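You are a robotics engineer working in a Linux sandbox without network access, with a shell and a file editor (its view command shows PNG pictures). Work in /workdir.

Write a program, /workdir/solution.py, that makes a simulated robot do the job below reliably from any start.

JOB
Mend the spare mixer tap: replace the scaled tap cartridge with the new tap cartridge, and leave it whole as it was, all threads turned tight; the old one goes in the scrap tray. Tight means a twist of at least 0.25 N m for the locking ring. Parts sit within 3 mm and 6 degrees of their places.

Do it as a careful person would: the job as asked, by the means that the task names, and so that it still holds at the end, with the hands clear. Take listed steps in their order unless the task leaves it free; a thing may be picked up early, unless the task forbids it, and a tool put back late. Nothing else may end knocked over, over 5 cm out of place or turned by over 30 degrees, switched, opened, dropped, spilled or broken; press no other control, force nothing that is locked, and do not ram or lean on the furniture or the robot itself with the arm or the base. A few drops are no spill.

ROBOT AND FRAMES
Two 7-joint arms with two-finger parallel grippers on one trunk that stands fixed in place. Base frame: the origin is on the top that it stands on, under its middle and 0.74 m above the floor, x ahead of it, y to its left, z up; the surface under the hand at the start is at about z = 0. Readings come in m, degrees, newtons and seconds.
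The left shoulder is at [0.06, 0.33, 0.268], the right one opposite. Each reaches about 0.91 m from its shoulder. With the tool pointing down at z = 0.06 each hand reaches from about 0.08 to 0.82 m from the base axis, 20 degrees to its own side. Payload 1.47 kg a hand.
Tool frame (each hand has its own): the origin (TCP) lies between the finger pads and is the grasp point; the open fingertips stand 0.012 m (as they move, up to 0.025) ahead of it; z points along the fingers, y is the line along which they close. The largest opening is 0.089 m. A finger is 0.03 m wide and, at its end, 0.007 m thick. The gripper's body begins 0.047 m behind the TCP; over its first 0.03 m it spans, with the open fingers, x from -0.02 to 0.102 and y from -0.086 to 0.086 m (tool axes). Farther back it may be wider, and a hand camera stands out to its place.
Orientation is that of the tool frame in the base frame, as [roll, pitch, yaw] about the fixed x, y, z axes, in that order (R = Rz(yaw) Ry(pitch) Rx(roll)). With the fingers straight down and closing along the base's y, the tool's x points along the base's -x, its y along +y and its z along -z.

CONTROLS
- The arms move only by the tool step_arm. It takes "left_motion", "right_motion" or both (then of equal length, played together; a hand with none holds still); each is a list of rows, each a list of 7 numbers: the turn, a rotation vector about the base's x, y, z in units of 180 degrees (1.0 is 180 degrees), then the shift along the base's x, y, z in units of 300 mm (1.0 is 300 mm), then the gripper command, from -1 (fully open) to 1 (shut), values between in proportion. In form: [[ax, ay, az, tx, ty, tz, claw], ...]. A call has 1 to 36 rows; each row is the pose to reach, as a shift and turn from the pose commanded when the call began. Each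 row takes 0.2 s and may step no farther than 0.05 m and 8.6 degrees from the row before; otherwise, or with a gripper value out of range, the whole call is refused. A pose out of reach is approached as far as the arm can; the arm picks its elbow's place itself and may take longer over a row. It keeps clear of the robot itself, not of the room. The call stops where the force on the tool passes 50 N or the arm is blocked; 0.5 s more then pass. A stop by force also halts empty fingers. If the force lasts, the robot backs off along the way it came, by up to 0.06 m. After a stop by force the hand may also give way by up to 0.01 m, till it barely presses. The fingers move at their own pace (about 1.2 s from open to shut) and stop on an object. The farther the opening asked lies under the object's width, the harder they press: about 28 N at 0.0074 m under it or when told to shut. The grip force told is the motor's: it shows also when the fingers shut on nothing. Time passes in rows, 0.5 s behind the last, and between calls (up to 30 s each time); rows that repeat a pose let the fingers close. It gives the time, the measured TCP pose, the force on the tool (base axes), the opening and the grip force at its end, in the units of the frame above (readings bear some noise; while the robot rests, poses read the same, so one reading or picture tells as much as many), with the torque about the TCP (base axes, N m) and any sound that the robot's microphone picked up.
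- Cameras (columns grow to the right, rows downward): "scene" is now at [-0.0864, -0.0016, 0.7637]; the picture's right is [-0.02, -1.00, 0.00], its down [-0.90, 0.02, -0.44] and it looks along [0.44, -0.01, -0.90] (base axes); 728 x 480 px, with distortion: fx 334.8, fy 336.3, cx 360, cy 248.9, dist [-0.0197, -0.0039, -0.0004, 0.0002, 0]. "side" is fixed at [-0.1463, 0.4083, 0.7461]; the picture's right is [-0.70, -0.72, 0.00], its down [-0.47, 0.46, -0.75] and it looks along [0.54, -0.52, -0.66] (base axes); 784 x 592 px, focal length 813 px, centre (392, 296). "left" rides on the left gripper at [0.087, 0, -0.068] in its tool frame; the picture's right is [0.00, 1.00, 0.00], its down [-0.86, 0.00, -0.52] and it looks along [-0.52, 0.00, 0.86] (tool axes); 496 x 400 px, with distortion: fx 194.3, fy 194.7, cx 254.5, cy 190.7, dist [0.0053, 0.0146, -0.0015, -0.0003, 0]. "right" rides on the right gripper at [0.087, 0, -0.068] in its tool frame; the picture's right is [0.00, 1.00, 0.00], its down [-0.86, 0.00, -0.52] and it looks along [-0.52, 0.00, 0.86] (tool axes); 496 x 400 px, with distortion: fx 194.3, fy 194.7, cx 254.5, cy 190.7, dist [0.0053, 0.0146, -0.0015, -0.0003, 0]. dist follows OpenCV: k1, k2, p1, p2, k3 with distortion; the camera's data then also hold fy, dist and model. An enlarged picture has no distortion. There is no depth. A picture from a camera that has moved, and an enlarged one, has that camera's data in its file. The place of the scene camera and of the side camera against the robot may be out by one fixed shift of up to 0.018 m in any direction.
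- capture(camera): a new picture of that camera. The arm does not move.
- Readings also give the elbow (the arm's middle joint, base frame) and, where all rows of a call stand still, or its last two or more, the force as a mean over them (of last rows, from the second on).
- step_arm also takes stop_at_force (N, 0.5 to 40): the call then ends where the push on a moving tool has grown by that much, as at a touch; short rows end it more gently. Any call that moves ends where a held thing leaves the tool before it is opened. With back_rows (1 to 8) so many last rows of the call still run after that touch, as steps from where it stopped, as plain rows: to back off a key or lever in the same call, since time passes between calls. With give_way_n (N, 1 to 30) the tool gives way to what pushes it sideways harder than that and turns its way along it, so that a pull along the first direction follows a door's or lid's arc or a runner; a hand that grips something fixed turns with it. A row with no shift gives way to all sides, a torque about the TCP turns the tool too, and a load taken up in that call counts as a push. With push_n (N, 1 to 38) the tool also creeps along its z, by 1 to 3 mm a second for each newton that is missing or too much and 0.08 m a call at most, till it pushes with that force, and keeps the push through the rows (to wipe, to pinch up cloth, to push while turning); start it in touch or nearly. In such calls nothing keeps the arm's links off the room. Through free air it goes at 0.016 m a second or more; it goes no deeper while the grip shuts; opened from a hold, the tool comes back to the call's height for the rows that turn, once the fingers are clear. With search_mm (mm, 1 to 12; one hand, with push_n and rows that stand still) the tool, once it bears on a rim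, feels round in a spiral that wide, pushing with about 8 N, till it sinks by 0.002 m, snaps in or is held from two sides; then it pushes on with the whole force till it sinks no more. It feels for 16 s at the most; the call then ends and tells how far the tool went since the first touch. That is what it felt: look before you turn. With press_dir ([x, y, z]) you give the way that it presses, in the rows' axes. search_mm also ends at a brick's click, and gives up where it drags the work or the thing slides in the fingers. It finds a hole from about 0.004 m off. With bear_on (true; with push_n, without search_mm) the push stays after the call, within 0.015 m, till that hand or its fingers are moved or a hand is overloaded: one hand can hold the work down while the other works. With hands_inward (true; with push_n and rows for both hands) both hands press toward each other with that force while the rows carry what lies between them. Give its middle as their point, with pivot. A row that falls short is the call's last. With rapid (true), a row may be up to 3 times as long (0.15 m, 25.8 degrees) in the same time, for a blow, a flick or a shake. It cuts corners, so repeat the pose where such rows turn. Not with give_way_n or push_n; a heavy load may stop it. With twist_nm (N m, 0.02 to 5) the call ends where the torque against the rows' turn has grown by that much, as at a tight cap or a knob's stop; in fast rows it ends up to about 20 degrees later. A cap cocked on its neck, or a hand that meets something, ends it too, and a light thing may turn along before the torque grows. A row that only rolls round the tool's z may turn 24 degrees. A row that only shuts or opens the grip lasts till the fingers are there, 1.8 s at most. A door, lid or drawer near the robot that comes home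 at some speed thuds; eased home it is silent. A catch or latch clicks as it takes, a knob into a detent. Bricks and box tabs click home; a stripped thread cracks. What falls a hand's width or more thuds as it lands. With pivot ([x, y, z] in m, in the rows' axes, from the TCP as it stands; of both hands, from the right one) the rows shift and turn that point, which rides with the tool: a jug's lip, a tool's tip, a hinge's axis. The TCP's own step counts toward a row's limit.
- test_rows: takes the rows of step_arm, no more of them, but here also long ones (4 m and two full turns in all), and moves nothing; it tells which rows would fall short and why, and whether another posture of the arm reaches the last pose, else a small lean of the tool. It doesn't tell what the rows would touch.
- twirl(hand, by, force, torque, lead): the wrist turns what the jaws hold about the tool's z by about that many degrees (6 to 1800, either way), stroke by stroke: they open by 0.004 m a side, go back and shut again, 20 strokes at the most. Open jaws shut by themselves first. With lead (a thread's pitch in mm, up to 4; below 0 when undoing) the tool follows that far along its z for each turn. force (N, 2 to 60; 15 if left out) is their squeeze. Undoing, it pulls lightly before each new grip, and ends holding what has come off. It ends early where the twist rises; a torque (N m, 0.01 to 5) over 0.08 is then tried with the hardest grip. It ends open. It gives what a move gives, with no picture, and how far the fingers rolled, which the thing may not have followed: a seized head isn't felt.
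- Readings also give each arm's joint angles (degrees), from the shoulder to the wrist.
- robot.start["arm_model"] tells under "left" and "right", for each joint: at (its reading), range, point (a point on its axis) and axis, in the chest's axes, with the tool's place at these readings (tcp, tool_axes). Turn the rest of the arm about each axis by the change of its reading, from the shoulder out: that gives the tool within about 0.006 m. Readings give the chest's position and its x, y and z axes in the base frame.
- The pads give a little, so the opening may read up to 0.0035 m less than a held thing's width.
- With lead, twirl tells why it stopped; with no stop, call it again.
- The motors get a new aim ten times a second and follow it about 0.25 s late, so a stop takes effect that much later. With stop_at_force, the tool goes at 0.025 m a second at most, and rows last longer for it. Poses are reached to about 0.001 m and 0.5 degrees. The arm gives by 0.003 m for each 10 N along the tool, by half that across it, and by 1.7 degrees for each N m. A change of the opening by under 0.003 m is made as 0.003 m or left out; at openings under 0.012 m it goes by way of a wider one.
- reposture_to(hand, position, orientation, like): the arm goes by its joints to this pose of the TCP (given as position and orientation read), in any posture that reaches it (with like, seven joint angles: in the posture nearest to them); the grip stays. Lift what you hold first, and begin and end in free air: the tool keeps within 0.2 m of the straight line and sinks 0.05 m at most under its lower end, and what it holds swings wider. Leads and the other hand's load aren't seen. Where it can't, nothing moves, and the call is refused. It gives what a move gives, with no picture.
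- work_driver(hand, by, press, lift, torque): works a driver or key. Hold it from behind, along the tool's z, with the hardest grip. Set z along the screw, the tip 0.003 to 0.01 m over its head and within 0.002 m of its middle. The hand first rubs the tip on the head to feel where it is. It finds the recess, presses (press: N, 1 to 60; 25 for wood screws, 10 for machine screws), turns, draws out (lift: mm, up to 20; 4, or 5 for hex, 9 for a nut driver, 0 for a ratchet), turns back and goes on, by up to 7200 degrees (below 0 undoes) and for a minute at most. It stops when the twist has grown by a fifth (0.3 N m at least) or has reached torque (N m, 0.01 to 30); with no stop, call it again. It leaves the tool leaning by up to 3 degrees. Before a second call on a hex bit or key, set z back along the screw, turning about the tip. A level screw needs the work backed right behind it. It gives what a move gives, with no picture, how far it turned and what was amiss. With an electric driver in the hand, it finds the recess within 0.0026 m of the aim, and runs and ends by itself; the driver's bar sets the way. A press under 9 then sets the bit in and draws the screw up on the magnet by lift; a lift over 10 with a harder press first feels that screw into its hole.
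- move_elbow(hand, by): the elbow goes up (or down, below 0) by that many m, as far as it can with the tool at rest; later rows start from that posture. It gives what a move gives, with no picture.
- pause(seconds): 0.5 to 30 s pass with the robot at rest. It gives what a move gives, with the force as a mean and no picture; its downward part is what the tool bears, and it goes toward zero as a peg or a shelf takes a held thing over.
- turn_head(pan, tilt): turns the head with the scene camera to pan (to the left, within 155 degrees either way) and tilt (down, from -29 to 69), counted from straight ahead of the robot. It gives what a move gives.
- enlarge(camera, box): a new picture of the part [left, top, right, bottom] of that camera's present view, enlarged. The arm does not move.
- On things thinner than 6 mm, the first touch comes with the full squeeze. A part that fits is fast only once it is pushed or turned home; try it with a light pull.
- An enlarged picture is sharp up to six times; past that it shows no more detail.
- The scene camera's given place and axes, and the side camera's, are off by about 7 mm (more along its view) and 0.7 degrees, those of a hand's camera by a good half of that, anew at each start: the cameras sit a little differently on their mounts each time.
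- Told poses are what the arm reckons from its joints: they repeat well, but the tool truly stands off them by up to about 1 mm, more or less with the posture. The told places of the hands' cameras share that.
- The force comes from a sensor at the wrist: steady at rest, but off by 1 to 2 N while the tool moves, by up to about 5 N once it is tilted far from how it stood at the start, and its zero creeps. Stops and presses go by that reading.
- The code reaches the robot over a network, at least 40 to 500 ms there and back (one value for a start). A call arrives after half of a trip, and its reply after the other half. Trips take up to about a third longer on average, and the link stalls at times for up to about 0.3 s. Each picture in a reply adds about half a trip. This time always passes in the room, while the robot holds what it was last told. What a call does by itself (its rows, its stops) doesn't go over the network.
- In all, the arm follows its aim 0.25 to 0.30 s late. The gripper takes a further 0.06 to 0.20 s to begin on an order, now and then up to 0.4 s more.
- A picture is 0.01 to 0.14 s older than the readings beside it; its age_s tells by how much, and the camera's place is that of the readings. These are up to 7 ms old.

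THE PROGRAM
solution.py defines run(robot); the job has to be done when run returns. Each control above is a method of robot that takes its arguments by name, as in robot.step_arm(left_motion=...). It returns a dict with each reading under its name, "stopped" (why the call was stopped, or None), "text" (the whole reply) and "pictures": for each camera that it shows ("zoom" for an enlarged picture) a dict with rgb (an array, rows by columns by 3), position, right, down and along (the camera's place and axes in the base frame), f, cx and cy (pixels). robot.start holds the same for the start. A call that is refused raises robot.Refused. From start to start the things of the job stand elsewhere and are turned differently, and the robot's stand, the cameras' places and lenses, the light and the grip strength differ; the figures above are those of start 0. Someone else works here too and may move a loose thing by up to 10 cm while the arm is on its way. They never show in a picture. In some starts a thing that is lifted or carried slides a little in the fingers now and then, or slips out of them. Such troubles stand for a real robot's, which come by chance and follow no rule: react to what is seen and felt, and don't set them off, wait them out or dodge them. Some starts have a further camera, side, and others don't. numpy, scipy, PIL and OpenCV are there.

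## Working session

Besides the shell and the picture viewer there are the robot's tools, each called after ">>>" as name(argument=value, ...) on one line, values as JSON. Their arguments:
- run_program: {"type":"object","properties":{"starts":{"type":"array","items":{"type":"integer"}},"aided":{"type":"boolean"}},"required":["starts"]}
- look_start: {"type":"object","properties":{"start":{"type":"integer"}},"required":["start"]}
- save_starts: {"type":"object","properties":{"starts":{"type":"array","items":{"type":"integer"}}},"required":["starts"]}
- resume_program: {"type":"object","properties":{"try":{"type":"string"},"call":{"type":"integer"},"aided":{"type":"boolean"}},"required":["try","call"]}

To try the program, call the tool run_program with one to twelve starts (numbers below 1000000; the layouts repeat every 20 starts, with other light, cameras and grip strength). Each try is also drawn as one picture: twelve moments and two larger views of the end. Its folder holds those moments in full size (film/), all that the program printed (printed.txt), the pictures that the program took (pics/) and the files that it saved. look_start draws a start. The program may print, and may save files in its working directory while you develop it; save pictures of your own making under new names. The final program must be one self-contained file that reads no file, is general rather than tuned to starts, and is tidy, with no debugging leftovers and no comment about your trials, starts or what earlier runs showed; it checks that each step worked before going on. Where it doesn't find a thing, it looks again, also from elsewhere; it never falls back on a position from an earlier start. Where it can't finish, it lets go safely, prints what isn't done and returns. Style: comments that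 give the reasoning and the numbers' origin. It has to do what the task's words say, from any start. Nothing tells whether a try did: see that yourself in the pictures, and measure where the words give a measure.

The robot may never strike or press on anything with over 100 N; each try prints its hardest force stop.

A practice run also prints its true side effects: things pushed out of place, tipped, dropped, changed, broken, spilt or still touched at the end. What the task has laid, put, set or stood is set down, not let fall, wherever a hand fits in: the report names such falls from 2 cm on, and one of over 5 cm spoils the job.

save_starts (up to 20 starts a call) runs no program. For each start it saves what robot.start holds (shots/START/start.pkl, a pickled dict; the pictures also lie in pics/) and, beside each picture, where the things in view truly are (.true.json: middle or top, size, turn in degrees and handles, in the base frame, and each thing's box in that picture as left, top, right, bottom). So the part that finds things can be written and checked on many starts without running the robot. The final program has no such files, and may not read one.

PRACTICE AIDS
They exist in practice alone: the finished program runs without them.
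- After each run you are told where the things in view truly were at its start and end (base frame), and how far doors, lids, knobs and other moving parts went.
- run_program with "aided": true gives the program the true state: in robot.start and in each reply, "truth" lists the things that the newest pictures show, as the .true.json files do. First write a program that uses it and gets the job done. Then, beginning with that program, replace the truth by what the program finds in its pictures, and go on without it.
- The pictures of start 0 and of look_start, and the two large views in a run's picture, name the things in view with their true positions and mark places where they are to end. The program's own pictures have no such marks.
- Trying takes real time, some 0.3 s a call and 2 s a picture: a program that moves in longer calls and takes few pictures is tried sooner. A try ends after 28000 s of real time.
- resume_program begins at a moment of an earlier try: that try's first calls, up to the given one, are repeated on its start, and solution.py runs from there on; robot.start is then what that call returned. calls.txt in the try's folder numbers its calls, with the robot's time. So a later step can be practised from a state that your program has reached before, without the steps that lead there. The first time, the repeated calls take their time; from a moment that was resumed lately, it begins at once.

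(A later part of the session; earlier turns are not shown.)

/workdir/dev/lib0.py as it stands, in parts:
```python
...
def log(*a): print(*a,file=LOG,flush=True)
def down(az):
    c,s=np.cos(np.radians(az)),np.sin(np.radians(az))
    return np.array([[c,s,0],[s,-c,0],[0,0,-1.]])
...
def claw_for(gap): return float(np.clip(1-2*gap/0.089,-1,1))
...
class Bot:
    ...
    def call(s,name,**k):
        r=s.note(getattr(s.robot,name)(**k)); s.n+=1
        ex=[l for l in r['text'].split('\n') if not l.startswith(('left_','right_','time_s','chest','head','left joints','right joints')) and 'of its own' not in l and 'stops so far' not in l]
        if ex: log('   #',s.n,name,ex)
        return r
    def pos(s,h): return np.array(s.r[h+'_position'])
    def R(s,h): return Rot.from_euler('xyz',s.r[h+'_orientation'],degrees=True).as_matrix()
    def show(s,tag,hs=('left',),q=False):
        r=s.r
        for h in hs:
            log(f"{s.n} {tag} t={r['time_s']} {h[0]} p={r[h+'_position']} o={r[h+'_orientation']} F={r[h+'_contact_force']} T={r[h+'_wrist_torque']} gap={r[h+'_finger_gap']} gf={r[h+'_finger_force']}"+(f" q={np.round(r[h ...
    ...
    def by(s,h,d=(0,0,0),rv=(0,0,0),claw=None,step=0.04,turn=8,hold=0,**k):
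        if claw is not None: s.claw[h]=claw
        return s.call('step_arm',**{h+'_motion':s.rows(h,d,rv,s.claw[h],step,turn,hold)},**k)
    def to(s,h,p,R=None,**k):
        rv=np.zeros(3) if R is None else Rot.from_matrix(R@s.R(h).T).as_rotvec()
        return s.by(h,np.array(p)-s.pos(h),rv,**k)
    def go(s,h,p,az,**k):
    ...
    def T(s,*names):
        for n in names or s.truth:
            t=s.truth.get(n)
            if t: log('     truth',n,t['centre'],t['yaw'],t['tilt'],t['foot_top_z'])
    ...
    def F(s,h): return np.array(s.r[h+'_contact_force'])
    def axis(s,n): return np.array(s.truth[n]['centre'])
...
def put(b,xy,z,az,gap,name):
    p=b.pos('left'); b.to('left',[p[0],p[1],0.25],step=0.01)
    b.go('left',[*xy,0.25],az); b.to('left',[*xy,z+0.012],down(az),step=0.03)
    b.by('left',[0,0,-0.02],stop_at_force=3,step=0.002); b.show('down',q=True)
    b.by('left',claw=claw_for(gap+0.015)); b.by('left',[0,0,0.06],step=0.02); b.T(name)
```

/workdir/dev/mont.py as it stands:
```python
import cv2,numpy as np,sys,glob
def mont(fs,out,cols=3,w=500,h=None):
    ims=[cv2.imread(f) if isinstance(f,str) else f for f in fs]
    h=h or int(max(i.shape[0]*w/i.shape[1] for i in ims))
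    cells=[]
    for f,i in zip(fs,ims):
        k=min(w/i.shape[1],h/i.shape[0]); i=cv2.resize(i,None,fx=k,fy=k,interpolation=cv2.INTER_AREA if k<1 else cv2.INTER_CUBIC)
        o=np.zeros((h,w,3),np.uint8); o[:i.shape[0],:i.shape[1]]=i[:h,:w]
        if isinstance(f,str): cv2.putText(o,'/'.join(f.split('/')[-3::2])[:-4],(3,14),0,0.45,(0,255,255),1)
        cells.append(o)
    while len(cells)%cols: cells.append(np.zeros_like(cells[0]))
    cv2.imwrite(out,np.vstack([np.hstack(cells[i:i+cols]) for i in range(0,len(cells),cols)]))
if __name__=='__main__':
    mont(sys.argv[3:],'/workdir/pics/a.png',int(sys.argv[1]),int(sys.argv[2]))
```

```bash
cd /workdir; cat dev/lib0.py > solution.py; cat >> solution.py <<'EOF'
def run(robot):
    b=Bot(robot)
    for i in range(14):
        r=b.call('twirl',hand='left',by=-180,force=30,lead=-1.5,torque=1.0); b.show('tw',('left',),q=True); b.T('locking ring')
        if r['left_finger_force']>5: break
    log(r['text'])
    b.by('left',[0,0,0.06],claw=1,step=0.005); b.show('up'); b.T('locking ring','scaled tap cartridge')
    b.call('enlarge',camera='left',box=[154,130,354,400])
    b.call('capture',camera='left')
EOF
```

```text
(no output)
```

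>>> resume_program(try="008_start2", call=43, aided=true)

```text
start 2: the program ran to its end; ended at 495 s after 17 calls; force stops 0; side effects: tap worn is still touched; old tap is still touched; picture: runs/009_start2/film.png
truly, at the start (base frame, m): spare mixer tap middle [0.26, 0.052, 0.074], turned -109.0 degrees; new tap cartridge middle [0.424, 0.22, 0.042], turned -89.0 degrees; dome cover middle [0.269, 0.08, 0.148], turned -109.0 degrees; tap handle middle [0.259, 0.048, 0.182], turned -109.0 degrees; scrap tray top [0.334, -0.206, 0.004], turned -100.0 degrees; leaflet middle [0.61, 0.047, 0.133], turned -86.0 degrees; scrap tray middle [0.334, -0.206, 0.006], turned -100.0 degrees; parts tray middle [0.368, 0.274, 0.006], turned -89.0 degrees
truly, at the end (base frame, m): spare mixer tap middle [0.258, 0.054, 0.074], turned -107.0 degrees; new tap cartridge middle [0.424, 0.221, 0.042], turned -89.0 degrees; locking ring middle [0.269, 0.081, 0.188], turned -96.0 degrees; dome cover middle [0.42, 0.331, 0.018], turned -110.0 degrees; tap handle middle [0.417, 0.433, 0.016], turned -59.0 degrees; scaled tap cartridge middle [0.268, 0.082, 0.192], turned -107.0 degrees; scrap tray top [0.334, -0.206, 0.004], turned -100.0 degrees; scrap tray middle [0.334, -0.206, 0.006], turned -100.0 degrees; parts tray middle [0.368, 0.274, 0.006], turned -89.0 degrees; leaflet middle [0.61, 0.047, 0.133], turned -86.0 degrees
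```

```bash
cd /workdir; d=$(ls -d runs/* | tail -1); cut -c1-330 $d/log.txt | grep -v "^right\|^left_\|^chest\|^head"; python3 dev/mont.py 2 600 $(ls $d/pics/*.png | tail -2)
```

```text
   # 1 twirl ['fingers rolled: -180.0', 'strokes: 3']
1 tw t=156.7 l p=[0.2693, 0.0804, 0.1626] o=[-179.4, 0.1, 1.2] F=[-0.1, 0.3, -0.4] T=[-0.05, -0.01, 0.0] gap=0.0712 gf=0.1 q=[23, -26, 26, 150, 13, 54, 40]
   # 2 twirl ['fingers rolled: -180.0', 'strokes: 3']
2 tw t=180.7 l p=[0.2693, 0.0803, 0.1631] o=[-179.0, 0.2, 1.6] F=[0.0, 0.7, -0.3] T=[-0.11, 0.02, -0.01] gap=0.0712 gf=0.2 q=[23, -25, 27, 150, 13, 55, 41]
   # 3 twirl ['fingers rolled: -180.0', 'strokes: 3']
3 tw t=204.5 l p=[0.2689, 0.0801, 0.1635] o=[-178.2, 0.2, 1.7] F=[0.0, 0.6, 0.1] T=[-0.1, 0.01, -0.02] gap=0.0712 gf=0.1 q=[22, -25, 28, 150, 12, 55, 42]
   # 4 twirl ['fingers rolled: -180.0', 'strokes: 3']
4 tw t=228.3 l p=[0.2692, 0.0799, 0.1644] o=[-177.6, -0.3, 1.8] F=[-0.2, 0.5, -0.2] T=[-0.08, -0.02, -0.03] gap=0.0712 gf=0.0 q=[22, -25, 28, 149, 12, 56, 43]
   # 5 twirl ['fingers rolled: -180.0', 'strokes: 3']
5 tw t=251.7 l p=[0.2691, 0.0798, 0.1645] o=[-177.1, -0.1, 1.7] F=[-0.3, 0.7, -0.3] T=[-0.12, -0.03, -0.03] gap=0.0712 gf=0.1 q=[22, -25, 28, 149, 12, 56, 43]
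   # 6 twirl ['fingers rolled: -180.0', 'strokes: 3']
6 tw t=277.9 l p=[0.2692, 0.0799, 0.1657] o=[-177.1, -0.2, 2.0] F=[-0.3, 0.9, -0.1] T=[-0.15, -0.03, -0.02] gap=0.072 gf=0.0 q=[21, -25, 29, 149, 12, 56, 43]
   # 7 twirl ['fingers rolled: -180.0', 'strokes: 3']
7 tw t=303.4 l p=[0.2691, 0.0799, 0.1669] o=[-177.1, -0.1, 1.3] F=[0.0, 1.0, -0.4] T=[-0.15, 0.01, -0.02] gap=0.0708 gf=0.0 q=[21, -25, 29, 149, 12, 56, 42]
   # 8 twirl ['fingers rolled: -180.0', 'strokes: 3']
8 tw t=328.7 l p=[0.269, 0.0799, 0.1686] o=[-177.0, 0.1, 0.7] F=[0.0, 1.0, -0.1] T=[-0.16, 0.01, -0.01] gap=0.0712 gf=0.1 q=[21, -25, 29, 148, 12, 57, 42]
   # 9 twirl ['fingers rolled: -180.0', 'strokes: 3']
9 tw t=354.3 l p=[0.2689, 0.0798, 0.1698] o=[-176.7, 0.4, -0.2] F=[-0.1, 1.1, -0.1] T=[-0.18, -0.01, -0.02] gap=0.0712 gf=0.1 q=[22, -25, 28, 148, 11, 58, 41]
   # 10 twirl ['fingers rolled: -180.0', 'strokes: 3']
10 tw t=379.9 l p=[0.2668, 0.0799, 0.171] o=[-176.7, 0.8, -1.3] F=[-0.2, 1.2, 0.1] T=[-0.19, -0.02, -0.03] gap=0.0712 gf=0.1 q=[22, -25, 28, 148, 12, 58, 40]
   # 11 twirl ['fingers rolled: -180.0', 'strokes: 3']
11 tw t=405.4 l p=[0.268, 0.0801, 0.1727] o=[-176.8, 1.3, -2.7] F=[0.0, 1.4, 0.3] T=[-0.22, 0.02, -0.03] gap=0.0712 gf=0.0 q=[22, -25, 27, 147, 11, 59, 38]
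   # 12 twirl ['fingers rolled: -180.0', 'strokes: 3']
12 tw t=430.6 l p=[0.2686, 0.08, 0.1736] o=[-176.8, 1.2, -4.1] F=[0.1, 1.4, 0.4] T=[-0.21, 0.03, -0.01] gap=0.0712 gf=0.2 q=[23, -25, 27, 147, 11, 59, 37]
   # 13 twirl ['fingers rolled: -180.0', 'strokes: 3']
13 tw t=456.1 l p=[0.2683, 0.0801, 0.1748] o=[-176.6, 1.4, -5.5] F=[0.1, 1.4, 0.3] T=[-0.23, 0.03, -0.01] gap=0.0712 gf=0.0 q=[23, -24, 27, 147, 11, 59, 36]
   # 14 twirl ['fingers rolled: -180.0', 'strokes: 4']
14 tw t=491.4 l p=[0.2681, 0.08, 0.1753] o=[-176.9, 1.6, -7.6] F=[0.3, 1.5, 0.5] T=[-0.23, 0.06, -0.01] gap=0.0712 gf=0.1 q=[24, -24, 26, 147, 10, 59, 34]
time_s: 491.4
fingers rolled: -180.0
strokes: 4
15 up t=494.5 l p=[0.2681, 0.08, 0.2369] o=[-177.0, 1.5, -7.7] F=[0.2, 1.4, -1.0] T=[-0.23, 0.04, -0.01] gap=0.0088 gf=28.1
   # 17 capture ['taken']
```

View /workdir/pics/a.png

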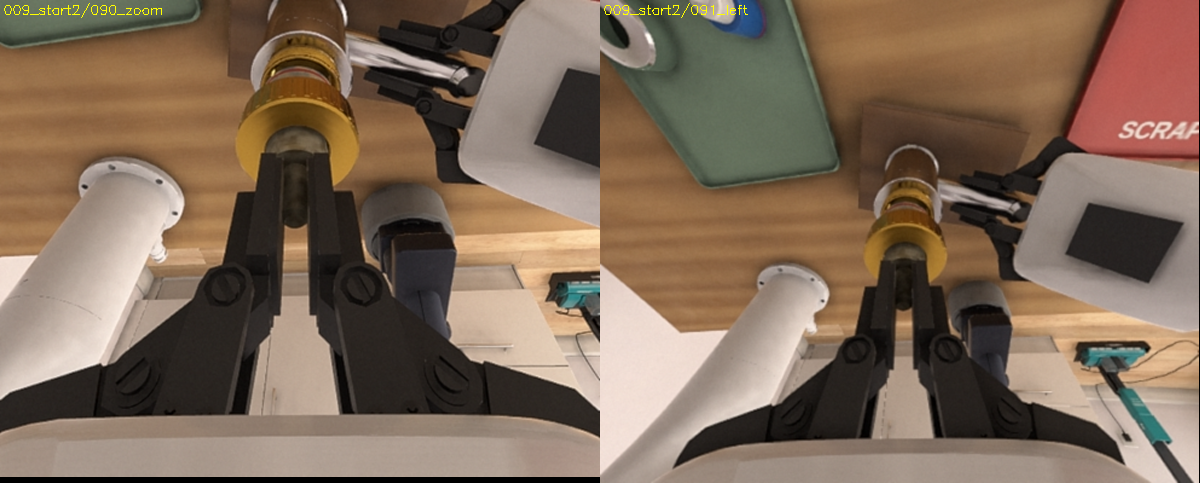

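```bash
cd /workdir; cat dev/lib0.py > solution.py; cat >> solution.py <<'EOF'
def run(robot):
    b=Bot(robot)
    r=b.call('capture',camera='left'); b.call('capture',camera='scene'); b.T()
    p=b.pos('left'); az=1.0
    b.by('left',claw=1); b.show('grip'); b.T('locking ring')
    for i in range(8):
        b.by('left',rv=[0,0,np.radians(1.0 if i<5 else 3)],hold=2); b.show('turn'); b.T('locking ring','spare mixer tap')
    b.by('left',claw=claw_for(0.06))
    b.by('right',claw=claw_for(0.055)); b.by('right',-b.R('right')[:,2]*0.07,step=0.02); b.by('right',[0,0,0.2]); b.by('right',[0.05,-0.3,0.0])
    z=p[2]
    for i in range(12):
        b.go('left',[p[0],p[1],z],-170,claw=claw_for(0.06)); b.by('left',claw=1); b.show('grip',q=True)
        b.by('left',[0,0,0.001],rv=[0,0,np.radians(240)],turn=8); b.show('turned',q=True); b.T('locking ring')
        b.by('left',[0,0,0.002],hold=2); b.show('tug'); b.T('locking ring')
        if b.F('left')[2]>-2.5: 
            b.by('left',[0,0,0.002],hold=2); b.show('tug2'); b.T('locking ring')
            if b.F('left')[2]>-2.5: break
            b.by('left',[0,0,-0.002])
        b.by('left',[0,0,-0.002]); z=b.pos('left')[2]
        b.by('left',claw=claw_for(0.06))
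    b.by('left',[0,0,0.06],step=0.005); b.show('up'); b.T('locking ring','scaled tap cartridge')
    b.call('enlarge',camera='left',box=[154,130,354,400])
    b.call('capture',camera='left')
EOF
```

```text
(no output)
```

>>> resume_program(try="008_start2", call=42, aided=true)

```text
start 2: the program ran to its end; ended at 242 s after 60 calls; force stops 0; side effects: tap nut is still touched; picture: runs/010_start2/film.png
truly, at the start (base frame, m): spare mixer tap middle [0.26, 0.052, 0.074], turned -109.0 degrees; new tap cartridge middle [0.424, 0.22, 0.042], turned -89.0 degrees; dome cover middle [0.269, 0.08, 0.148], turned -109.0 degrees; tap handle middle [0.259, 0.048, 0.182], turned -109.0 degrees; scrap tray top [0.334, -0.206, 0.004], turned -100.0 degrees; leaflet middle [0.61, 0.047, 0.133], turned -86.0 degrees; scrap tray middle [0.334, -0.206, 0.006], turned -100.0 degrees; parts tray middle [0.368, 0.274, 0.006], turned -89.0 degrees
truly, at the end (base frame, m): spare mixer tap middle [0.26, 0.052, 0.074], turned -109.0 degrees; new tap cartridge middle [0.424, 0.221, 0.042], turned -89.0 degrees; locking ring middle [0.269, 0.08, 0.216], turned -93.0 degrees; dome cover middle [0.42, 0.331, 0.018], turned -110.0 degrees; tap handle middle [0.417, 0.433, 0.016], turned -59.0 degrees; scaled tap cartridge middle [0.269, 0.08, 0.15], turned -109.0 degrees; scrap tray top [0.334, -0.206, 0.004], turned -100.0 degrees; parts tray middle [0.368, 0.274, 0.006], turned -89.0 degrees; scrap tray middle [0.334, -0.206, 0.006], turned -100.0 degrees; leaflet middle [0.61, 0.047, 0.133], turned -86.0 degrees
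```

```bash
cd /workdir; d=$(ls -d runs/* | tail -1); cut -c1-200 $d/log.txt | grep -v "tray\|leaflet"; python3 dev/mont.py 2 600 $(ls $d/pics/*.png | tail -2)
```

```text
   # 1 capture ['taken']
   # 2 capture ['taken']
     truth spare mixer tap [0.26, 0.052, 0.074] -109.0 0 [0.0, 0.148]
     truth new tap cartridge [0.424, 0.221, 0.042] -89.0 0 [0.004, 0.08]
     truth dome cover [0.42, 0.331, 0.018] -110.0 0 [0.004, 0.032]
     truth tap handle [0.417, 0.433, 0.016] -59.0 0 [0.0, 0.031]
     truth locking ring [0.269, 0.08, 0.146] -109.0 0 [0.137, 0.155]
     truth scaled tap cartridge [0.269, 0.08, 0.15] -109.0 0 [0.112, 0.188]
3 grip t=97.7 l p=[0.2696, 0.0805, 0.1616] o=[-180.0, 0.0, 1.0] F=[-0.4, 3.2, 1.6] T=[-0.06, -0.06, -0.04] gap=0.048 gf=27.5
     truth locking ring [0.269, 0.08, 0.146] -109.0 0 [0.137, 0.155]
4 turn t=99.1 l p=[0.2696, 0.0805, 0.1616] o=[180.0, 0.0, 1.9] F=[-0.1, 3.2, 1.0] T=[-0.05, -0.05, -0.06] gap=0.048 gf=27.5
     truth locking ring [0.269, 0.08, 0.146] -108.0 0 [0.137, 0.155]
     truth spare mixer tap [0.26, 0.052, 0.074] -109.0 0 [0.0, 0.148]
5 turn t=100.5 l p=[0.2696, 0.0805, 0.1616] o=[179.9, 0.0, 3.1] F=[0.0, 3.2, 1.0] T=[-0.06, 0.02, -0.03] gap=0.048 gf=26.7
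     truth locking ring [0.269, 0.08, 0.146] -107.0 0 [0.137, 0.155]
     truth spare mixer tap [0.26, 0.052, 0.074] -109.0 0 [0.0, 0.148]
6 turn t=101.9 l p=[0.2696, 0.0805, 0.1616] o=[179.9, 0.0, 4.0] F=[-0.5, 3.0, 1.2] T=[-0.02, -0.03, -0.03] gap=0.048 gf=27.2
     truth locking ring [0.269, 0.08, 0.146] -106.0 0 [0.137, 0.155]
     truth spare mixer tap [0.26, 0.052, 0.074] -109.0 0 [0.0, 0.148]
7 turn t=103.3 l p=[0.2696, 0.0805, 0.1617] o=[179.9, 0.0, 5.0] F=[-0.4, 3.2, 1.1] T=[-0.04, -0.01, 0.0] gap=0.048 gf=27.7
     truth locking ring [0.269, 0.08, 0.146] -105.0 0 [0.137, 0.155]
     truth spare mixer tap [0.26, 0.052, 0.074] -109.0 0 [0.0, 0.148]
8 turn t=104.7 l p=[0.2696, 0.0805, 0.1617] o=[179.9, 0.0, 6.0] F=[-0.5, 3.1, 1.1] T=[-0.05, -0.03, -0.03] gap=0.048 gf=27.7
     truth locking ring [0.269, 0.08, 0.146] -104.0 0 [0.137, 0.155]
     truth spare mixer tap [0.26, 0.052, 0.074] -109.0 0 [0.0, 0.148]
9 turn t=106.1 l p=[0.2696, 0.0805, 0.1617] o=[179.9, 0.0, 9.0] F=[0.0, 3.7, 1.0] T=[-0.1, 0.01, 0.05] gap=0.048 gf=27.1
     truth locking ring [0.269, 0.08, 0.146] -101.0 0 [0.137, 0.155]
     truth spare mixer tap [0.26, 0.052, 0.074] -109.0 0 [0.0, 0.148]
10 turn t=107.5 l p=[0.2696, 0.0805, 0.1617] o=[179.9, 0.0, 11.9] F=[-0.2, 4.0, 1.3] T=[-0.1, 0.05, 0.03] gap=0.048 gf=27.4
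     truth locking ring [0.269, 0.08, 0.146] -98.0 0 [0.137, 0.155]
     truth spare mixer tap [0.26, 0.052, 0.074] -109.0 0 [0.0, 0.148]
11 turn t=108.8 l p=[0.2696, 0.0805, 0.1617] o=[179.9, 0.0, 14.9] F=[-0.6, 3.7, 1.2] T=[-0.05, -0.05, -0.01] gap=0.048 gf=27.5
     truth locking ring [0.269, 0.08, 0.146] -95.0 0 [0.137, 0.155]
     truth spare mixer tap [0.26, 0.052, 0.074] -109.0 0 [0.0, 0.148]
19 grip t=126.4 l p=[0.2693, 0.0806, 0.1611] o=[-179.7, 0.3, -170.1] F=[0.0, -0.2, -0.2] T=[0.03, 0.03, -0.02] gap=0.0476 gf=27.0 q=[53, -24, -3, 152, -2, 52, -119]
20 turned t=133.2 l p=[0.2694, 0.0805, 0.1619] o=[-179.8, 0.2, 70.2] F=[1.3, -0.4, -1.3] T=[-0.1, -0.09, 0.04] gap=0.0476 gf=27.1 q=[12, -29, 37, 150, 21, 55, 103]
     truth locking ring [0.269, 0.08, 0.147] 146.0 0 [0.138, 0.156]
21 tug t=134.6 l p=[0.2691, 0.0806, 0.1617] o=[-179.8, 0.2, 69.9] F=[3.1, -1.6, -5.9] T=[-0.02, 0.14, 0.02] gap=0.0472 gf=27.0
     truth locking ring [0.269, 0.08, 0.147] 146.0 0 [0.138, 0.156]
26 grip t=146.7 l p=[0.2704, 0.0805, 0.1617] o=[179.9, 0.0, -170.0] F=[0.0, 0.3, -0.3] T=[-0.08, 0.03, 0.02] gap=0.048 gf=27.0 q=[54, -23, -4, 151, -2, 52, -118]
27 turned t=153.5 l p=[0.2692, 0.0801, 0.1626] o=[-180.0, 0.2, 70.5] F=[-5.3, 0.1, 2.1] T=[-0.2, -0.23, 0.0] gap=0.048 gf=27.0 q=[12, -29, 37, 150, 21, 55, 104]
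     truth locking ring [0.269, 0.08, 0.148] 26.0 0 [0.139, 0.157]
28 tug t=154.9 l p=[0.2693, 0.0801, 0.1626] o=[-180.0, 0.2, 70.6] F=[-4.3, -3.9, -4.0] T=[-0.1, -0.14, -0.05] gap=0.048 gf=27.5
     truth locking ring [0.269, 0.08, 0.148] 27.0 0 [0.139, 0.157]
33 grip t=168.1 l p=[0.2688, 0.0803, 0.1625] o=[179.8, 0.1, -170.0] F=[-0.4, -2.6, -0.4] T=[-0.05, -0.03, 0.0] gap=0.0476 gf=27.4 q=[54, -24, -4, 151, -2, 52, -118]
34 turned t=174.9 l p=[0.2697, 0.081, 0.1635] o=[179.8, -0.1, 70.0] F=[-0.1, 0.2, 0.1] T=[-0.05, 0.04, -0.03] gap=0.0476 gf=27.6 q=[12, -29, 36, 151, 20, 55, 103]
     truth locking ring [0.269, 0.08, 0.149] -93.0 0 [0.14, 0.158]
35 tug t=176.2 l p=[0.2696, 0.081, 0.1635] o=[179.8, -0.1, 70.0] F=[1.6, -1.4, -4.9] T=[-0.12, -0.02, 0.02] gap=0.0476 gf=27.4
     truth locking ring [0.269, 0.08, 0.149] -93.0 0 [0.14, 0.158]
40 grip t=188.1 l p=[0.2699, 0.0807, 0.1634] o=[-179.8, 0.1, -169.9] F=[0.1, 0.4, 0.1] T=[-0.05, 0.03, -0.02] gap=0.0472 gf=26.6 q=[55, -24, -5, 151, -2, 52, -118]
41 turned t=194.8 l p=[0.2693, 0.0799, 0.1643] o=[-180.0, 0.3, 70.2] F=[0.5, 0.7, 0.2] T=[-0.09, 0.06, -0.02] gap=0.0472 gf=27.0 q=[13, -29, 36, 150, 20, 55, 104]
     truth locking ring [0.269, 0.08, 0.15] 147.0 0 [0.141, 0.159]
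42 tug t=196.2 l p=[0.2693, 0.0799, 0.1643] o=[-180.0, 0.3, 70.2] F=[1.7, -1.0, -5.4] T=[-0.1, 0.02, 0.0] gap=0.0472 gf=27.2
     truth locking ring [0.269, 0.08, 0.15] 147.0 0 [0.141, 0.159]
47 grip t=208.5 l p=[0.2693, 0.0804, 0.1645] o=[179.9, -0.3, -170.0] F=[0.1, 0.4, 0.3] T=[-0.04, 0.02, -0.02] gap=0.048 gf=26.9 q=[55, -24, -5, 151, -2, 53, -118]
48 turned t=215.3 l p=[0.2694, 0.0804, 0.1654] o=[179.9, -0.2, 70.0] F=[0.0, 0.7, -0.2] T=[-0.06, 0.03, -0.03] gap=0.048 gf=27.5 q=[13, -29, 36, 150, 20, 56, 104]
     truth locking ring [0.269, 0.08, 0.151] 27.0 0 [0.142, 0.16]
49 tug t=216.7 l p=[0.2694, 0.0804, 0.1654] o=[179.9, -0.2, 70.0] F=[1.3, -1.0, -6.0] T=[-0.08, 0.01, 0.01] gap=0.048 gf=27.5
     truth locking ring [0.269, 0.08, 0.151] 27.0 0 [0.142, 0.16]
54 grip t=228.7 l p=[0.2694, 0.0804, 0.1651] o=[180.0, -0.1, -170.0] F=[0.1, 0.5, 0.1] T=[-0.09, 0.04, -0.02] gap=0.0476 gf=27.0 q=[55, -24, -5, 151, -2, 53, -118]
55 turned t=235.5 l p=[0.2697, 0.0802, 0.1669] o=[179.9, 0.0, 70.0] F=[-0.4, 0.9, -0.3] T=[-0.08, 0.01, -0.03] gap=0.0476 gf=27.2 q=[13, -29, 36, 150, 20, 56, 104]
     truth locking ring [0.27, 0.08, 0.153] -93.0 0 [0.144, 0.162]
56 tug t=237.0 l p=[0.2698, 0.0803, 0.1686] o=[179.9, 0.0, 69.9] F=[-0.1, 0.8, -0.9] T=[-0.13, 0.0, -0.03] gap=0.0476 gf=27.3
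     truth locking ring [0.27, 0.08, 0.155] -93.0 0 [0.146, 0.164]
57 tug2 t=238.3 l p=[0.2697, 0.0806, 0.1703] o=[179.9, 0.0, 69.9] F=[-0.1, 0.9, -0.8] T=[-0.14, 0.0, -0.03] gap=0.0476 gf=26.8
     truth locking ring [0.27, 0.08, 0.156] -93.0 0 [0.147, 0.165]
58 up t=241.5 l p=[0.2698, 0.0806, 0.2303] o=[179.9, 0.0, 69.9] F=[-0.3, 0.5, -0.9] T=[-0.09, -0.02, -0.03] gap=0.0476 gf=27.5
     truth locking ring [0.27, 0.08, 0.216] -93.0 0 [0.207, 0.225]
     truth scaled tap cartridge [0.269, 0.08, 0.15] -109.0 0 [0.112, 0.188]
   # 60 capture ['taken']
```

```bash
cd /workdir; cat dev/lib0.py > solution.py; cat >> solution.py <<'EOF'
def run(robot):
    b=Bot(robot); b.call('capture',camera='scene'); b.call('capture',camera='left')
    ax=np.array([0.2693,0.0804]); A=lambda z:np.array([*ax,z])
    Z=lambda: b.call('enlarge',camera='left',box=[154,130,354,400])
    put(b,(0.33,0.215),0.028,-90,0.048,'locking ring'); rp=b.pos('left'); Z()
    b.by('left',[0,0,0.15]); b.go('left',A(0.25),0,claw=claw_for(0.05)); Z(); b.to('left',A(0.179),down(0),step=0.02); b.by('left',claw=1); b.show('old grip')
    b.by('left',[0,0,0.003],hold=2); b.show('tug'); b.by('left',[0,0,0.06],step=0.005); b.show('up'); Z(); b.T('scaled tap cartridge')
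    put(b,(0.334,-0.18),0.071,-60,0.024,'scaled tap cartridge'); Z()
    b.by('left',[0,0,0.13]); b.go('left',A(0.22),0); Z()
    c=b.axis('new tap cartridge'); b.go('left',[c[0],c[1],0.22],-20,claw=claw_for(0.05)); b.to('left',[c[0],c[1],0.071],down(-20),step=0.02); b.by('left',claw=1); b.show('new grip'); Z()
    b.by('left',[0,0,0.16]); b.go('left',A(0.23),0); b.to('left',A(0.22),down(0)); Z(); b.T('new tap cartridge')
    b.by('left',[0,0,-0.05],step=0.003,stop_at_force=4); b.show('in'); b.T('new tap cartridge')
    for i in range(3): b.by('left',[0,0,-0.0015],hold=2); b.show('push'); b.T('new tap cartridge')
    b.by('left',[0,0,0.006],hold=2); b.show('tug'); b.T('new tap cartridge')
    b.by('left',[0,0,-0.01],step=0.002,stop_at_force=4)
    b.by('left',claw=claw_for(0.05)); b.by('left',[0,0,0.06]); Z(); b.T('new tap cartridge')
    c=b.axis('locking ring'); b.go('left',[c[0],c[1],0.24],-90,claw=claw_for(0.07)); b.to('left',[c[0],c[1],0.0285],down(-90),step=0.02); b.by('left',claw=1); b.show('ring grip')
    b.by('left',[0,0,0.2]); b.go('left',A(0.23),70); b.to('left',A(0.22),down(70)); Z(); b.T('locking ring')
    b.to('left',A(0.185),down(70),step=0.005,stop_at_force=4); b.by('left',[0,0,-0.025],step=0.002,stop_at_force=4); b.show('on'); b.T('locking ring'); Z()
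    for i in range(9):
        r=b.by('left',[0,0,-0.001],rv=[0,0,-np.radians(240)],turn=8,twist_nm=0.15); b.show('turned',q=True); b.T('locking ring')
        if r['stopped']: break
        z=b.pos('left')[2]; b.by('left',claw=claw_for(0.06)); b.go('left',A(z),70); b.by('left',claw=1); b.show('grip')
EOF
```

```text
(no output)
```

>>> resume_program(try="010_start2", call=60, aided=true)

```text
start 2: the program ran to its end; ended at 385 s after 100 calls; force stops 3, the hardest at 81 N; side effects: none; picture: runs/011_start2/film.png
truly, at the start (base frame, m): spare mixer tap middle [0.26, 0.052, 0.074], turned -109.0 degrees; new tap cartridge middle [0.424, 0.22, 0.042], turned -89.0 degrees; dome cover middle [0.269, 0.08, 0.148], turned -109.0 degrees; tap handle middle [0.259, 0.048, 0.182], turned -109.0 degrees; scrap tray top [0.334, -0.206, 0.004], turned -100.0 degrees; leaflet middle [0.61, 0.047, 0.133], turned -86.0 degrees; scrap tray middle [0.334, -0.206, 0.006], turned -100.0 degrees; parts tray middle [0.368, 0.274, 0.006], turned -89.0 degrees
truly, at the end (base frame, m): spare mixer tap middle [0.344, -0.191, 0.082], turned -163.0 degrees; new tap cartridge middle [0.264, 0.14, 0.017], turned 4.0 degrees; locking ring middle [0.369, -0.183, 0.156], turned -150.0 degrees; dome cover middle [0.42, 0.331, 0.018], turned -110.0 degrees; tap handle middle [0.417, 0.433, 0.016], turned -59.0 degrees; scaled tap cartridge middle [0.369, -0.183, 0.16], turned -164.0 degrees; scrap tray top [0.326, -0.204, 0.004], turned -99.0 degrees; parts tray middle [0.368, 0.274, 0.006], turned -89.0 degrees; scrap tray middle [0.326, -0.204, 0.006], turned -99.0 degrees; leaflet middle [0.61, 0.047, 0.133], turned -86.0 degrees
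```

```bash
cd /workdir; d=$(ls -d runs/* | tail -1); cut -c1-200 $d/log.txt | grep -v "tray\|leaflet" | sed 's/the force on the tool changed.*//'; tail -3 $d/calls.txt; python3 dev/mont.py 5 330 $(ls $d/pics/*zoom.png | tail -10)
```

```text
   # 1 capture ['taken']
   # 2 capture ['taken']
   # 6 step_arm ["stopped in row 9 (left hand): 
6 down t=135.6 l p=[0.3299, 0.2143, 0.025] o=[179.8, 0.0, -90.1] F=[-0.6, 0.0, 0.7] T=[-0.02, -0.04, -0.01] gap=0.06 gf=0.1 q=[29, -6, -6, 165, -2, 21, -66]
     truth locking ring [0.269, 0.08, 0.146] -95.0 0 [0.137, 0.155]
14 old grip t=147.4 l p=[0.269, 0.0804, 0.18] o=[-180.0, -0.2, -0.4] F=[0.0, 0.7, 2.5] T=[-0.02, 0.03, -0.03] gap=0.024 gf=27.7
15 tug t=148.8 l p=[0.269, 0.0805, 0.18] o=[-180.0, -0.2, -0.4] F=[2.1, -1.9, -4.3] T=[-0.1, -0.09, 0.0] gap=0.024 gf=27.9
16 up t=152.8 l p=[0.2699, 0.0802, 0.2422] o=[-179.6, 0.1, -0.3] F=[-0.3, 0.2, -22.1] T=[0.24, -0.1, -0.01] gap=0.0244 gf=27.5
     truth scaled tap cartridge [0.27, 0.081, 0.211] -108.0 5 [0.171, 0.25]
   # 20 step_arm ['stopped in row 6 (left hand): the force on the tool passed its limit at 61 N (the readings are from after the stop); the commanded pose is now the measured one']
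   # 21 step_arm ["stopped in row 2 (left hand): 
21 down t=159.8 l p=[0.3387, -0.1876, 0.1903] o=[-179.5, -2.2, -60.2] F=[1.1, 0.2, -16.4] T=[-0.01, -0.11, -0.02] gap=0.0236 gf=28.1 q=[29, 28, 40, 93, -21, 64, 15]
     truth scaled tap cartridge [0.338, -0.186, 0.158] -165.0 5 [0.119, 0.197]
30 new grip t=175.3 l p=[0.4233, 0.2196, 0.0714] o=[-179.7, 0.1, -19.9] F=[0.0, 0.5, 0.1] T=[-0.09, 0.0, -0.01] gap=0.024 gf=27.8
     truth new tap cartridge [0.269, 0.08, 0.191] -69.0 0 [0.153, 0.229]
36 in t=185.1 l p=[0.2693, 0.0809, 0.1702] o=[179.9, 0.0, -0.1] F=[0.0, 0.2, -0.6] T=[-0.04, 0.0, -0.01] gap=0.024 gf=28.0
     truth new tap cartridge [0.269, 0.08, 0.141] -69.0 0 [0.103, 0.179]
37 push t=186.6 l p=[0.2695, 0.0808, 0.1684] o=[179.9, 0.0, -0.1] F=[0.1, 0.3, -0.6] T=[-0.05, 0.03, -0.01] gap=0.024 gf=27.7
     truth new tap cartridge [0.269, 0.08, 0.139] -69.0 0 [0.101, 0.177]
38 push t=188.0 l p=[0.2694, 0.0808, 0.1669] o=[179.9, 0.0, -0.1] F=[0.1, 0.3, -0.7] T=[-0.05, 0.02, -0.01] gap=0.024 gf=28.5
     truth new tap cartridge [0.269, 0.08, 0.138] -69.0 0 [0.099, 0.176]
39 push t=189.4 l p=[0.2693, 0.0811, 0.1655] o=[179.9, 0.0, -0.1] F=[0.2, 0.5, -0.4] T=[-0.09, 0.03, -0.01] gap=0.024 gf=28.0
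     truth new tap cartridge [0.269, 0.08, 0.136] -69.0 0 [0.098, 0.174]
40 tug t=190.8 l p=[0.2691, 0.081, 0.1712] o=[179.9, 0.0, -0.1] F=[0.1, 0.5, -0.7] T=[-0.07, 0.02, -0.02] gap=0.024 gf=28.2
     truth new tap cartridge [0.269, 0.08, 0.142] -69.0 0 [0.104, 0.18]
   # 42 step_arm ['heard: thud']
     truth new tap cartridge [0.264, 0.14, 0.017] 4.0 90 [-0.004, 0.039]
   # 46 step_arm ['stopped in row 8 (left hand): the force on the tool passed its limit at 81 N (the readings are from after the stop); the commanded pose is now the measured one']
47 ring grip t=203.7 l p=[0.3385, -0.1966, 0.1501] o=[-179.0, -2.6, -90.0] F=[-5.9, 2.9, 4.6] T=[0.03, 0.27, 0.13] gap=0.0548 gf=27.8
   # 48 step_arm ['stopped in row 4 (left hand): the force on the tool passed its limit at 70 N (the readings are from after the stop); the commanded pose is now the measured one']
     truth locking ring [0.369, -0.183, 0.156] -150.0 3 [0.145, 0.166]
54 on t=218.1 l p=[0.2694, 0.0802, 0.1597] o=[179.7, 0.1, 70.1] F=[0.0, 0.5, 0.0] T=[-0.07, 0.01, -0.01] gap=0.0 gf=23.1
     truth locking ring [0.369, -0.183, 0.156] -150.0 3 [0.145, 0.166]
56 turned t=225.4 l p=[0.2691, 0.0799, 0.1588] o=[179.9, -0.1, -169.9] F=[0.1, 0.2, 0.0] T=[-0.03, 0.02, -0.02] gap=0.0 gf=22.4 q=[56, -23, -6, 151, -3, 52, -117]
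     truth locking ring [0.369, -0.183, 0.156] -150.0 3 [0.145, 0.166]
60 grip t=237.0 l p=[0.2695, 0.0808, 0.1591] o=[-179.7, 0.1, 70.1] F=[0.1, 0.4, -0.3] T=[-0.06, 0.02, -0.03] gap=0.0 gf=21.0
61 turned t=243.8 l p=[0.2694, 0.0808, 0.1578] o=[-179.7, 0.1, -170.2] F=[0.0, 0.6, -0.2] T=[-0.1, 0.0, -0.03] gap=0.0 gf=20.8 q=[57, -23, -7, 152, -3, 51, -118]
     truth locking ring [0.369, -0.183, 0.156] -150.0 3 [0.145, 0.166]
65 grip t=255.5 l p=[0.2688, 0.0805, 0.1569] o=[180.0, 0.1, 70.0] F=[-0.2, 0.7, -0.3] T=[-0.1, -0.03, -0.02] gap=0.0 gf=19.7
66 turned t=262.3 l p=[0.269, 0.081, 0.1563] o=[180.0, -0.1, -170.2] F=[-0.2, 0.8, -0.4] T=[-0.12, -0.01, -0.01] gap=0.0 gf=19.6 q=[56, -23, -6, 152, -3, 51, -118]
     truth locking ring [0.369, -0.183, 0.156] -150.0 3 [0.145, 0.166]
70 grip t=274.2 l p=[0.2692, 0.0803, 0.1561] o=[-179.8, 0.1, 70.2] F=[0.0, 0.8, -0.2] T=[-0.14, 0.01, -0.03] gap=0.0 gf=20.5
71 turned t=281.0 l p=[0.2694, 0.0801, 0.1555] o=[-180.0, 0.1, -170.2] F=[-0.3, 1.0, -0.1] T=[-0.16, -0.05, -0.02] gap=0.0 gf=20.2 q=[56, -23, -6, 152, -3, 51, -118]
     truth locking ring [0.369, -0.183, 0.156] -150.0 3 [0.145, 0.166]
75 grip t=292.4 l p=[0.2694, 0.0811, 0.1554] o=[-179.8, -0.2, 69.9] F=[-0.5, 0.9, -0.4] T=[-0.14, -0.07, -0.02] gap=0.0 gf=22.7
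76 turned t=299.1 l p=[0.2694, 0.0808, 0.1547] o=[-179.8, -0.1, -170.4] F=[-0.1, 1.0, -0.1] T=[-0.18, -0.02, -0.02] gap=0.0 gf=21.9 q=[58, -23, -8, 152, -4, 51, -118]
     truth locking ring [0.369, -0.183, 0.156] -150.0 3 [0.145, 0.166]
80 grip t=310.7 l p=[0.2694, 0.0804, 0.155] o=[180.0, 0.4, 69.8] F=[0.2, 0.9, 0.3] T=[-0.14, 0.05, -0.02] gap=0.0 gf=20.3
81 turned t=317.5 l p=[0.2692, 0.0803, 0.1542] o=[-179.9, 0.5, -170.3] F=[0.0, 1.3, 0.0] T=[-0.2, 0.0, -0.01] gap=0.0 gf=21.0 q=[57, -23, -6, 152, -4, 50, -117]
     truth locking ring [0.369, -0.183, 0.156] -150.0 3 [0.145, 0.166]
85 grip t=329.6 l p=[0.2694, 0.0804, 0.1543] o=[-179.9, -0.4, 70.3] F=[0.2, 1.0, -0.2] T=[-0.15, 0.04, -0.01] gap=0.0 gf=20.9
86 turned t=336.4 l p=[0.2695, 0.0809, 0.153] o=[-179.8, -0.3, -169.9] F=[-0.1, 1.0, 0.1] T=[-0.16, -0.02, -0.01] gap=0.0 gf=20.8 q=[57, -23, -7, 152, -3, 50, -118]
     truth locking ring [0.369, -0.183, 0.156] -150.0 3 [0.145, 0.166]
90 grip t=347.8 l p=[0.2689, 0.0799, 0.1531] o=[179.9, -0.1, 69.7] F=[-0.1, 1.2, 0.0] T=[-0.17, -0.01, -0.01] gap=0.0 gf=22.3
91 turned t=354.5 l p=[0.269, 0.0799, 0.1523] o=[-180.0, -0.2, -170.6] F=[-0.3, 1.0, 0.1] T=[-0.16, -0.03, 0.0] gap=0.0 gf=23.2 q=[57, -22, -6, 152, -3, 50, -118]
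     truth locking ring [0.369, -0.183, 0.156] -150.0 3 [0.145, 0.166]
95 grip t=366.2 l p=[0.2691, 0.0808, 0.1521] o=[179.8, 0.0, 70.0] F=[-0.1, 0.8, 0.0] T=[-0.12, -0.01, -0.01] gap=0.0 gf=22.9
96 turned t=373.0 l p=[0.269, 0.0811, 0.1516] o=[179.8, 0.2, -170.4] F=[-0.3, 1.2, 0.1] T=[-0.18, -0.03, -0.02] gap=0.0 gf=22.5 q=[56, -22, -6, 152, -3, 50, -118]
     truth locking ring [0.369, -0.183, 0.156] -150.0 3 [0.145, 0.166]
100 grip t=384.6 l p=[0.2692, 0.0802, 0.1515] o=[-179.9, -0.3, 70.0] F=[-0.2, 1.1, 0.1] T=[-0.17, -0.02, -0.02] gap=0.0 gf=22.9
158 378.8 s step_arm
159 382.6 s step_arm
160 384.6 s step_arm
```

```bash
cd /workdir; tail -2 runs/010_start2/calls.txt
```

```text
101 241.8 s enlarge
102 242.2 s capture
```

>>> resume_program(try="010_start2", call=102, aided=true)

```text
start 2: the program ran to its end; ended at 408 s after 77 calls; force stops 0; side effects: none; picture: runs/012_start2/film.png
truly, at the start (base frame, m): spare mixer tap middle [0.26, 0.052, 0.074], turned -109.0 degrees; new tap cartridge middle [0.424, 0.22, 0.042], turned -89.0 degrees; dome cover middle [0.269, 0.08, 0.148], turned -109.0 degrees; tap handle middle [0.259, 0.048, 0.182], turned -109.0 degrees; scrap tray top [0.334, -0.206, 0.004], turned -100.0 degrees; leaflet middle [0.61, 0.047, 0.133], turned -86.0 degrees; scrap tray middle [0.334, -0.206, 0.006], turned -100.0 degrees; parts tray middle [0.368, 0.274, 0.006], turned -89.0 degrees
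truly, at the end (base frame, m): spare mixer tap middle [0.261, 0.052, 0.074], turned -110.0 degrees; new tap cartridge middle [0.257, 0.096, 0.168], turned -125.0 degrees; locking ring middle [0.269, -0.008, 0.048], turned -49.0 degrees; dome cover middle [0.42, 0.331, 0.018], turned -110.0 degrees; tap handle middle [0.417, 0.433, 0.016], turned -59.0 degrees; scaled tap cartridge middle [0.334, -0.18, 0.042], turned -169.0 degrees; scrap tray top [0.334, -0.206, 0.004], turned -100.0 degrees; parts tray middle [0.368, 0.274, 0.006], turned -89.0 degrees; leaflet middle [0.61, 0.047, 0.133], turned -86.0 degrees; scrap tray middle [0.334, -0.206, 0.006], turned -100.0 degrees
```

```bash
cd /workdir; d=$(ls -d runs/* | tail -1); cut -c1-200 $d/log.txt | grep -v "tray\|leaflet" | sed 's/the force on the tool changed.*//'; tail -3 $d/calls.txt; python3 dev/mont.py 5 330 $(ls $d/pics/*zoom.png | tail -10)
```

```text
   # 1 capture ['taken']
   # 2 capture ['taken']
   # 7 step_arm ["stopped in row 8 (left hand): 
7 down t=254.8 l p=[0.3299, 0.2155, 0.0272] o=[-179.9, -0.1, -89.9] F=[-0.3, 0.4, 0.0] T=[-0.08, 0.0, -0.01] gap=0.0476 gf=26.7 q=[44, -7, -22, 165, -7, 21, -62]
     truth locking ring [0.33, 0.215, 0.013] 107.0 0 [0.004, 0.022]
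15 old grip t=266.6 l p=[0.2692, 0.0806, 0.1791] o=[179.7, 0.0, 0.3] F=[-0.3, 0.6, -0.1] T=[-0.16, -0.09, -0.02] gap=0.024 gf=28.1
16 tug t=268.0 l p=[0.269, 0.081, 0.1797] o=[179.7, 0.0, 0.3] F=[0.2, 0.0, -6.5] T=[-0.16, -0.06, -0.03] gap=0.024 gf=28.1
17 up t=271.2 l p=[0.2696, 0.0804, 0.242] o=[179.7, 0.0, 0.4] F=[-0.1, 0.8, -1.2] T=[-0.13, -0.01, -0.03] gap=0.024 gf=27.9
     truth scaled tap cartridge [0.27, 0.08, 0.213] -109.0 0 [0.175, 0.251]
   # 22 step_arm ["stopped in row 8 (left hand): 
22 down t=279.5 l p=[0.3344, -0.1795, 0.0711] o=[179.7, 0.0, -60.0] F=[-0.1, 0.6, 0.1] T=[-0.13, -0.04, -0.02] gap=0.024 gf=27.6 q=[40, 34, 24, 100, -17, 49, 13]
     truth scaled tap cartridge [0.334, -0.18, 0.042] -169.0 0 [0.004, 0.08]
31 new grip t=293.1 l p=[0.4234, 0.2204, 0.0707] o=[-179.8, 0.2, -19.8] F=[-0.1, 0.5, 0.0] T=[-0.11, 0.0, -0.02] gap=0.024 gf=28.1
     truth new tap cartridge [0.27, 0.08, 0.192] -69.0 0 [0.154, 0.23]
   # 37 step_arm ["stopped in row 5 (left hand): 
37 in t=300.6 l p=[0.2698, 0.0804, 0.2123] o=[-179.8, -0.1, 0.2] F=[-0.8, 1.0, 0.1] T=[-0.13, 0.0, -0.01] gap=0.024 gf=28.1
     truth new tap cartridge [0.27, 0.08, 0.184] -69.0 0 [0.146, 0.222]
38 push t=302.0 l p=[0.2697, 0.0803, 0.2122] o=[-179.8, -0.1, 0.2] F=[-1.5, 1.2, 2.3] T=[-0.12, 0.03, -0.01] gap=0.024 gf=27.5
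     truth new tap cartridge [0.27, 0.08, 0.184] -69.0 0 [0.146, 0.222]
39 push t=303.4 l p=[0.2693, 0.0804, 0.211] o=[-179.7, -0.1, 0.3] F=[-1.1, 1.6, 3.0] T=[-0.15, 0.05, 0.01] gap=0.024 gf=28.0
     truth new tap cartridge [0.27, 0.08, 0.183] -69.0 0 [0.144, 0.221]
40 push t=304.7 l p=[0.2693, 0.0803, 0.2109] o=[-179.7, -0.1, 0.3] F=[-2.4, 2.7, 7.2] T=[-0.05, 0.1, 0.01] gap=0.024 gf=27.6
     truth new tap cartridge [0.27, 0.08, 0.183] -69.0 0 [0.144, 0.221]
41 tug t=306.3 l p=[0.2692, 0.0805, 0.211] o=[-179.9, -0.2, 0.2] F=[1.7, -1.5, -5.3] T=[-0.26, -0.08, 0.0] gap=0.024 gf=28.2
     truth new tap cartridge [0.27, 0.08, 0.183] -69.0 0 [0.144, 0.221]
   # 42 step_arm ["stopped in row 4 (left hand): 
     truth new tap cartridge [0.27, 0.08, 0.183] -69.0 0 [0.144, 0.221]
48 ring grip t=319.4 l p=[0.3301, 0.2146, 0.0286] o=[-179.8, 0.5, -90.0] F=[0.0, 1.2, 0.4] T=[-0.18, 0.0, -0.01] gap=0.0476 gf=27.8
     truth locking ring [0.271, 0.084, 0.202] -96.0 36 [0.178, 0.226]
   # 54 step_arm ["stopped in row 3 (left hand): 
   # 55 step_arm ["stopped in row 3 (left hand): 
55 on t=331.3 l p=[0.2689, 0.0777, 0.2108] o=[179.5, 0.1, 70.0] F=[0.4, 2.4, -0.2] T=[-0.15, -0.04, 0.0] gap=0.0472 gf=25.9
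     truth locking ring [0.27, 0.081, 0.195] -96.0 37 [0.171, 0.219]
57 turned t=338.4 l p=[0.2685, 0.0771, 0.2099] o=[179.7, 0.1, -170.3] F=[-0.5, 0.9, 0.0] T=[-0.18, -0.01, -0.01] gap=0.0472 gf=25.5 q=[58, -27, -6, 145, -4, 62, -117]
     truth locking ring [0.264, 0.076, 0.195] 23.0 30 [0.173, 0.216]
   # 58 step_arm ['heard: thud']
61 grip t=349.6 l p=[0.2697, 0.08, 0.2103] o=[180.0, 0.1, 69.8] F=[-0.4, 0.9, 0.2] T=[-0.14, -0.06, -0.01] gap=0.0 gf=22.8
62 turned t=356.5 l p=[0.2694, 0.0804, 0.2092] o=[-179.7, 0.2, -170.1] F=[-0.2, 0.9, -0.3] T=[-0.14, -0.03, -0.01] gap=0.0 gf=22.8 q=[57, -28, -7, 146, -4, 61, -117]
     truth locking ring [0.269, -0.008, 0.048] -49.0 180 [0.039, 0.057]
66 grip t=367.8 l p=[0.269, 0.0807, 0.2086] o=[-180.0, 0.0, 69.8] F=[-0.2, 0.9, 0.0] T=[-0.16, -0.02, -0.02] gap=0.0 gf=21.0
67 turned t=374.6 l p=[0.2692, 0.0803, 0.208] o=[-179.9, -0.1, -170.2] F=[-0.1, 1.0, -0.1] T=[-0.15, 0.0, -0.01] gap=0.0 gf=21.5 q=[59, -28, -8, 146, -4, 61, -116]
     truth locking ring [0.269, -0.008, 0.048] -49.0 180 [0.039, 0.057]
71 grip t=386.6 l p=[0.2693, 0.0802, 0.208] o=[-180.0, 0.1, 70.2] F=[0.1, 0.9, 0.2] T=[-0.14, 0.04, -0.02] gap=0.0 gf=23.3
72 turned t=393.4 l p=[0.2695, 0.0804, 0.2072] o=[-179.8, -0.1, -169.9] F=[0.1, 1.1, 0.0] T=[-0.17, 0.03, -0.01] gap=0.0 gf=23.1 q=[59, -28, -8, 146, -4, 61, -116]
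     truth locking ring [0.269, -0.008, 0.048] -49.0 180 [0.039, 0.057]
76 grip t=405.2 l p=[0.2691, 0.0788, 0.2122] o=[179.9, 0.2, 70.0] F=[-4.2, 0.8, 10.1] T=[-0.2, 0.1, -0.04] gap=0.0 gf=22.3
   # 77 step_arm ['stopped in row 6 (left hand): the held thing left the tool; the commanded pose is now the measured one']
77 turned t=407.5 l p=[0.2698, 0.0803, 0.2107] o=[179.8, 0.1, 28.2] F=[0.1, 1.2, 0.0] T=[-0.19, 0.02, -0.02] gap=0.0 gf=22.9 q=[21, -31, 26, 146, 15, 63, 65]
     truth locking ring [0.269, -0.008, 0.048] -49.0 180 [0.039, 0.057]
177 403.0 s step_arm
178 405.2 s step_arm
179 407.5 s step_arm
```

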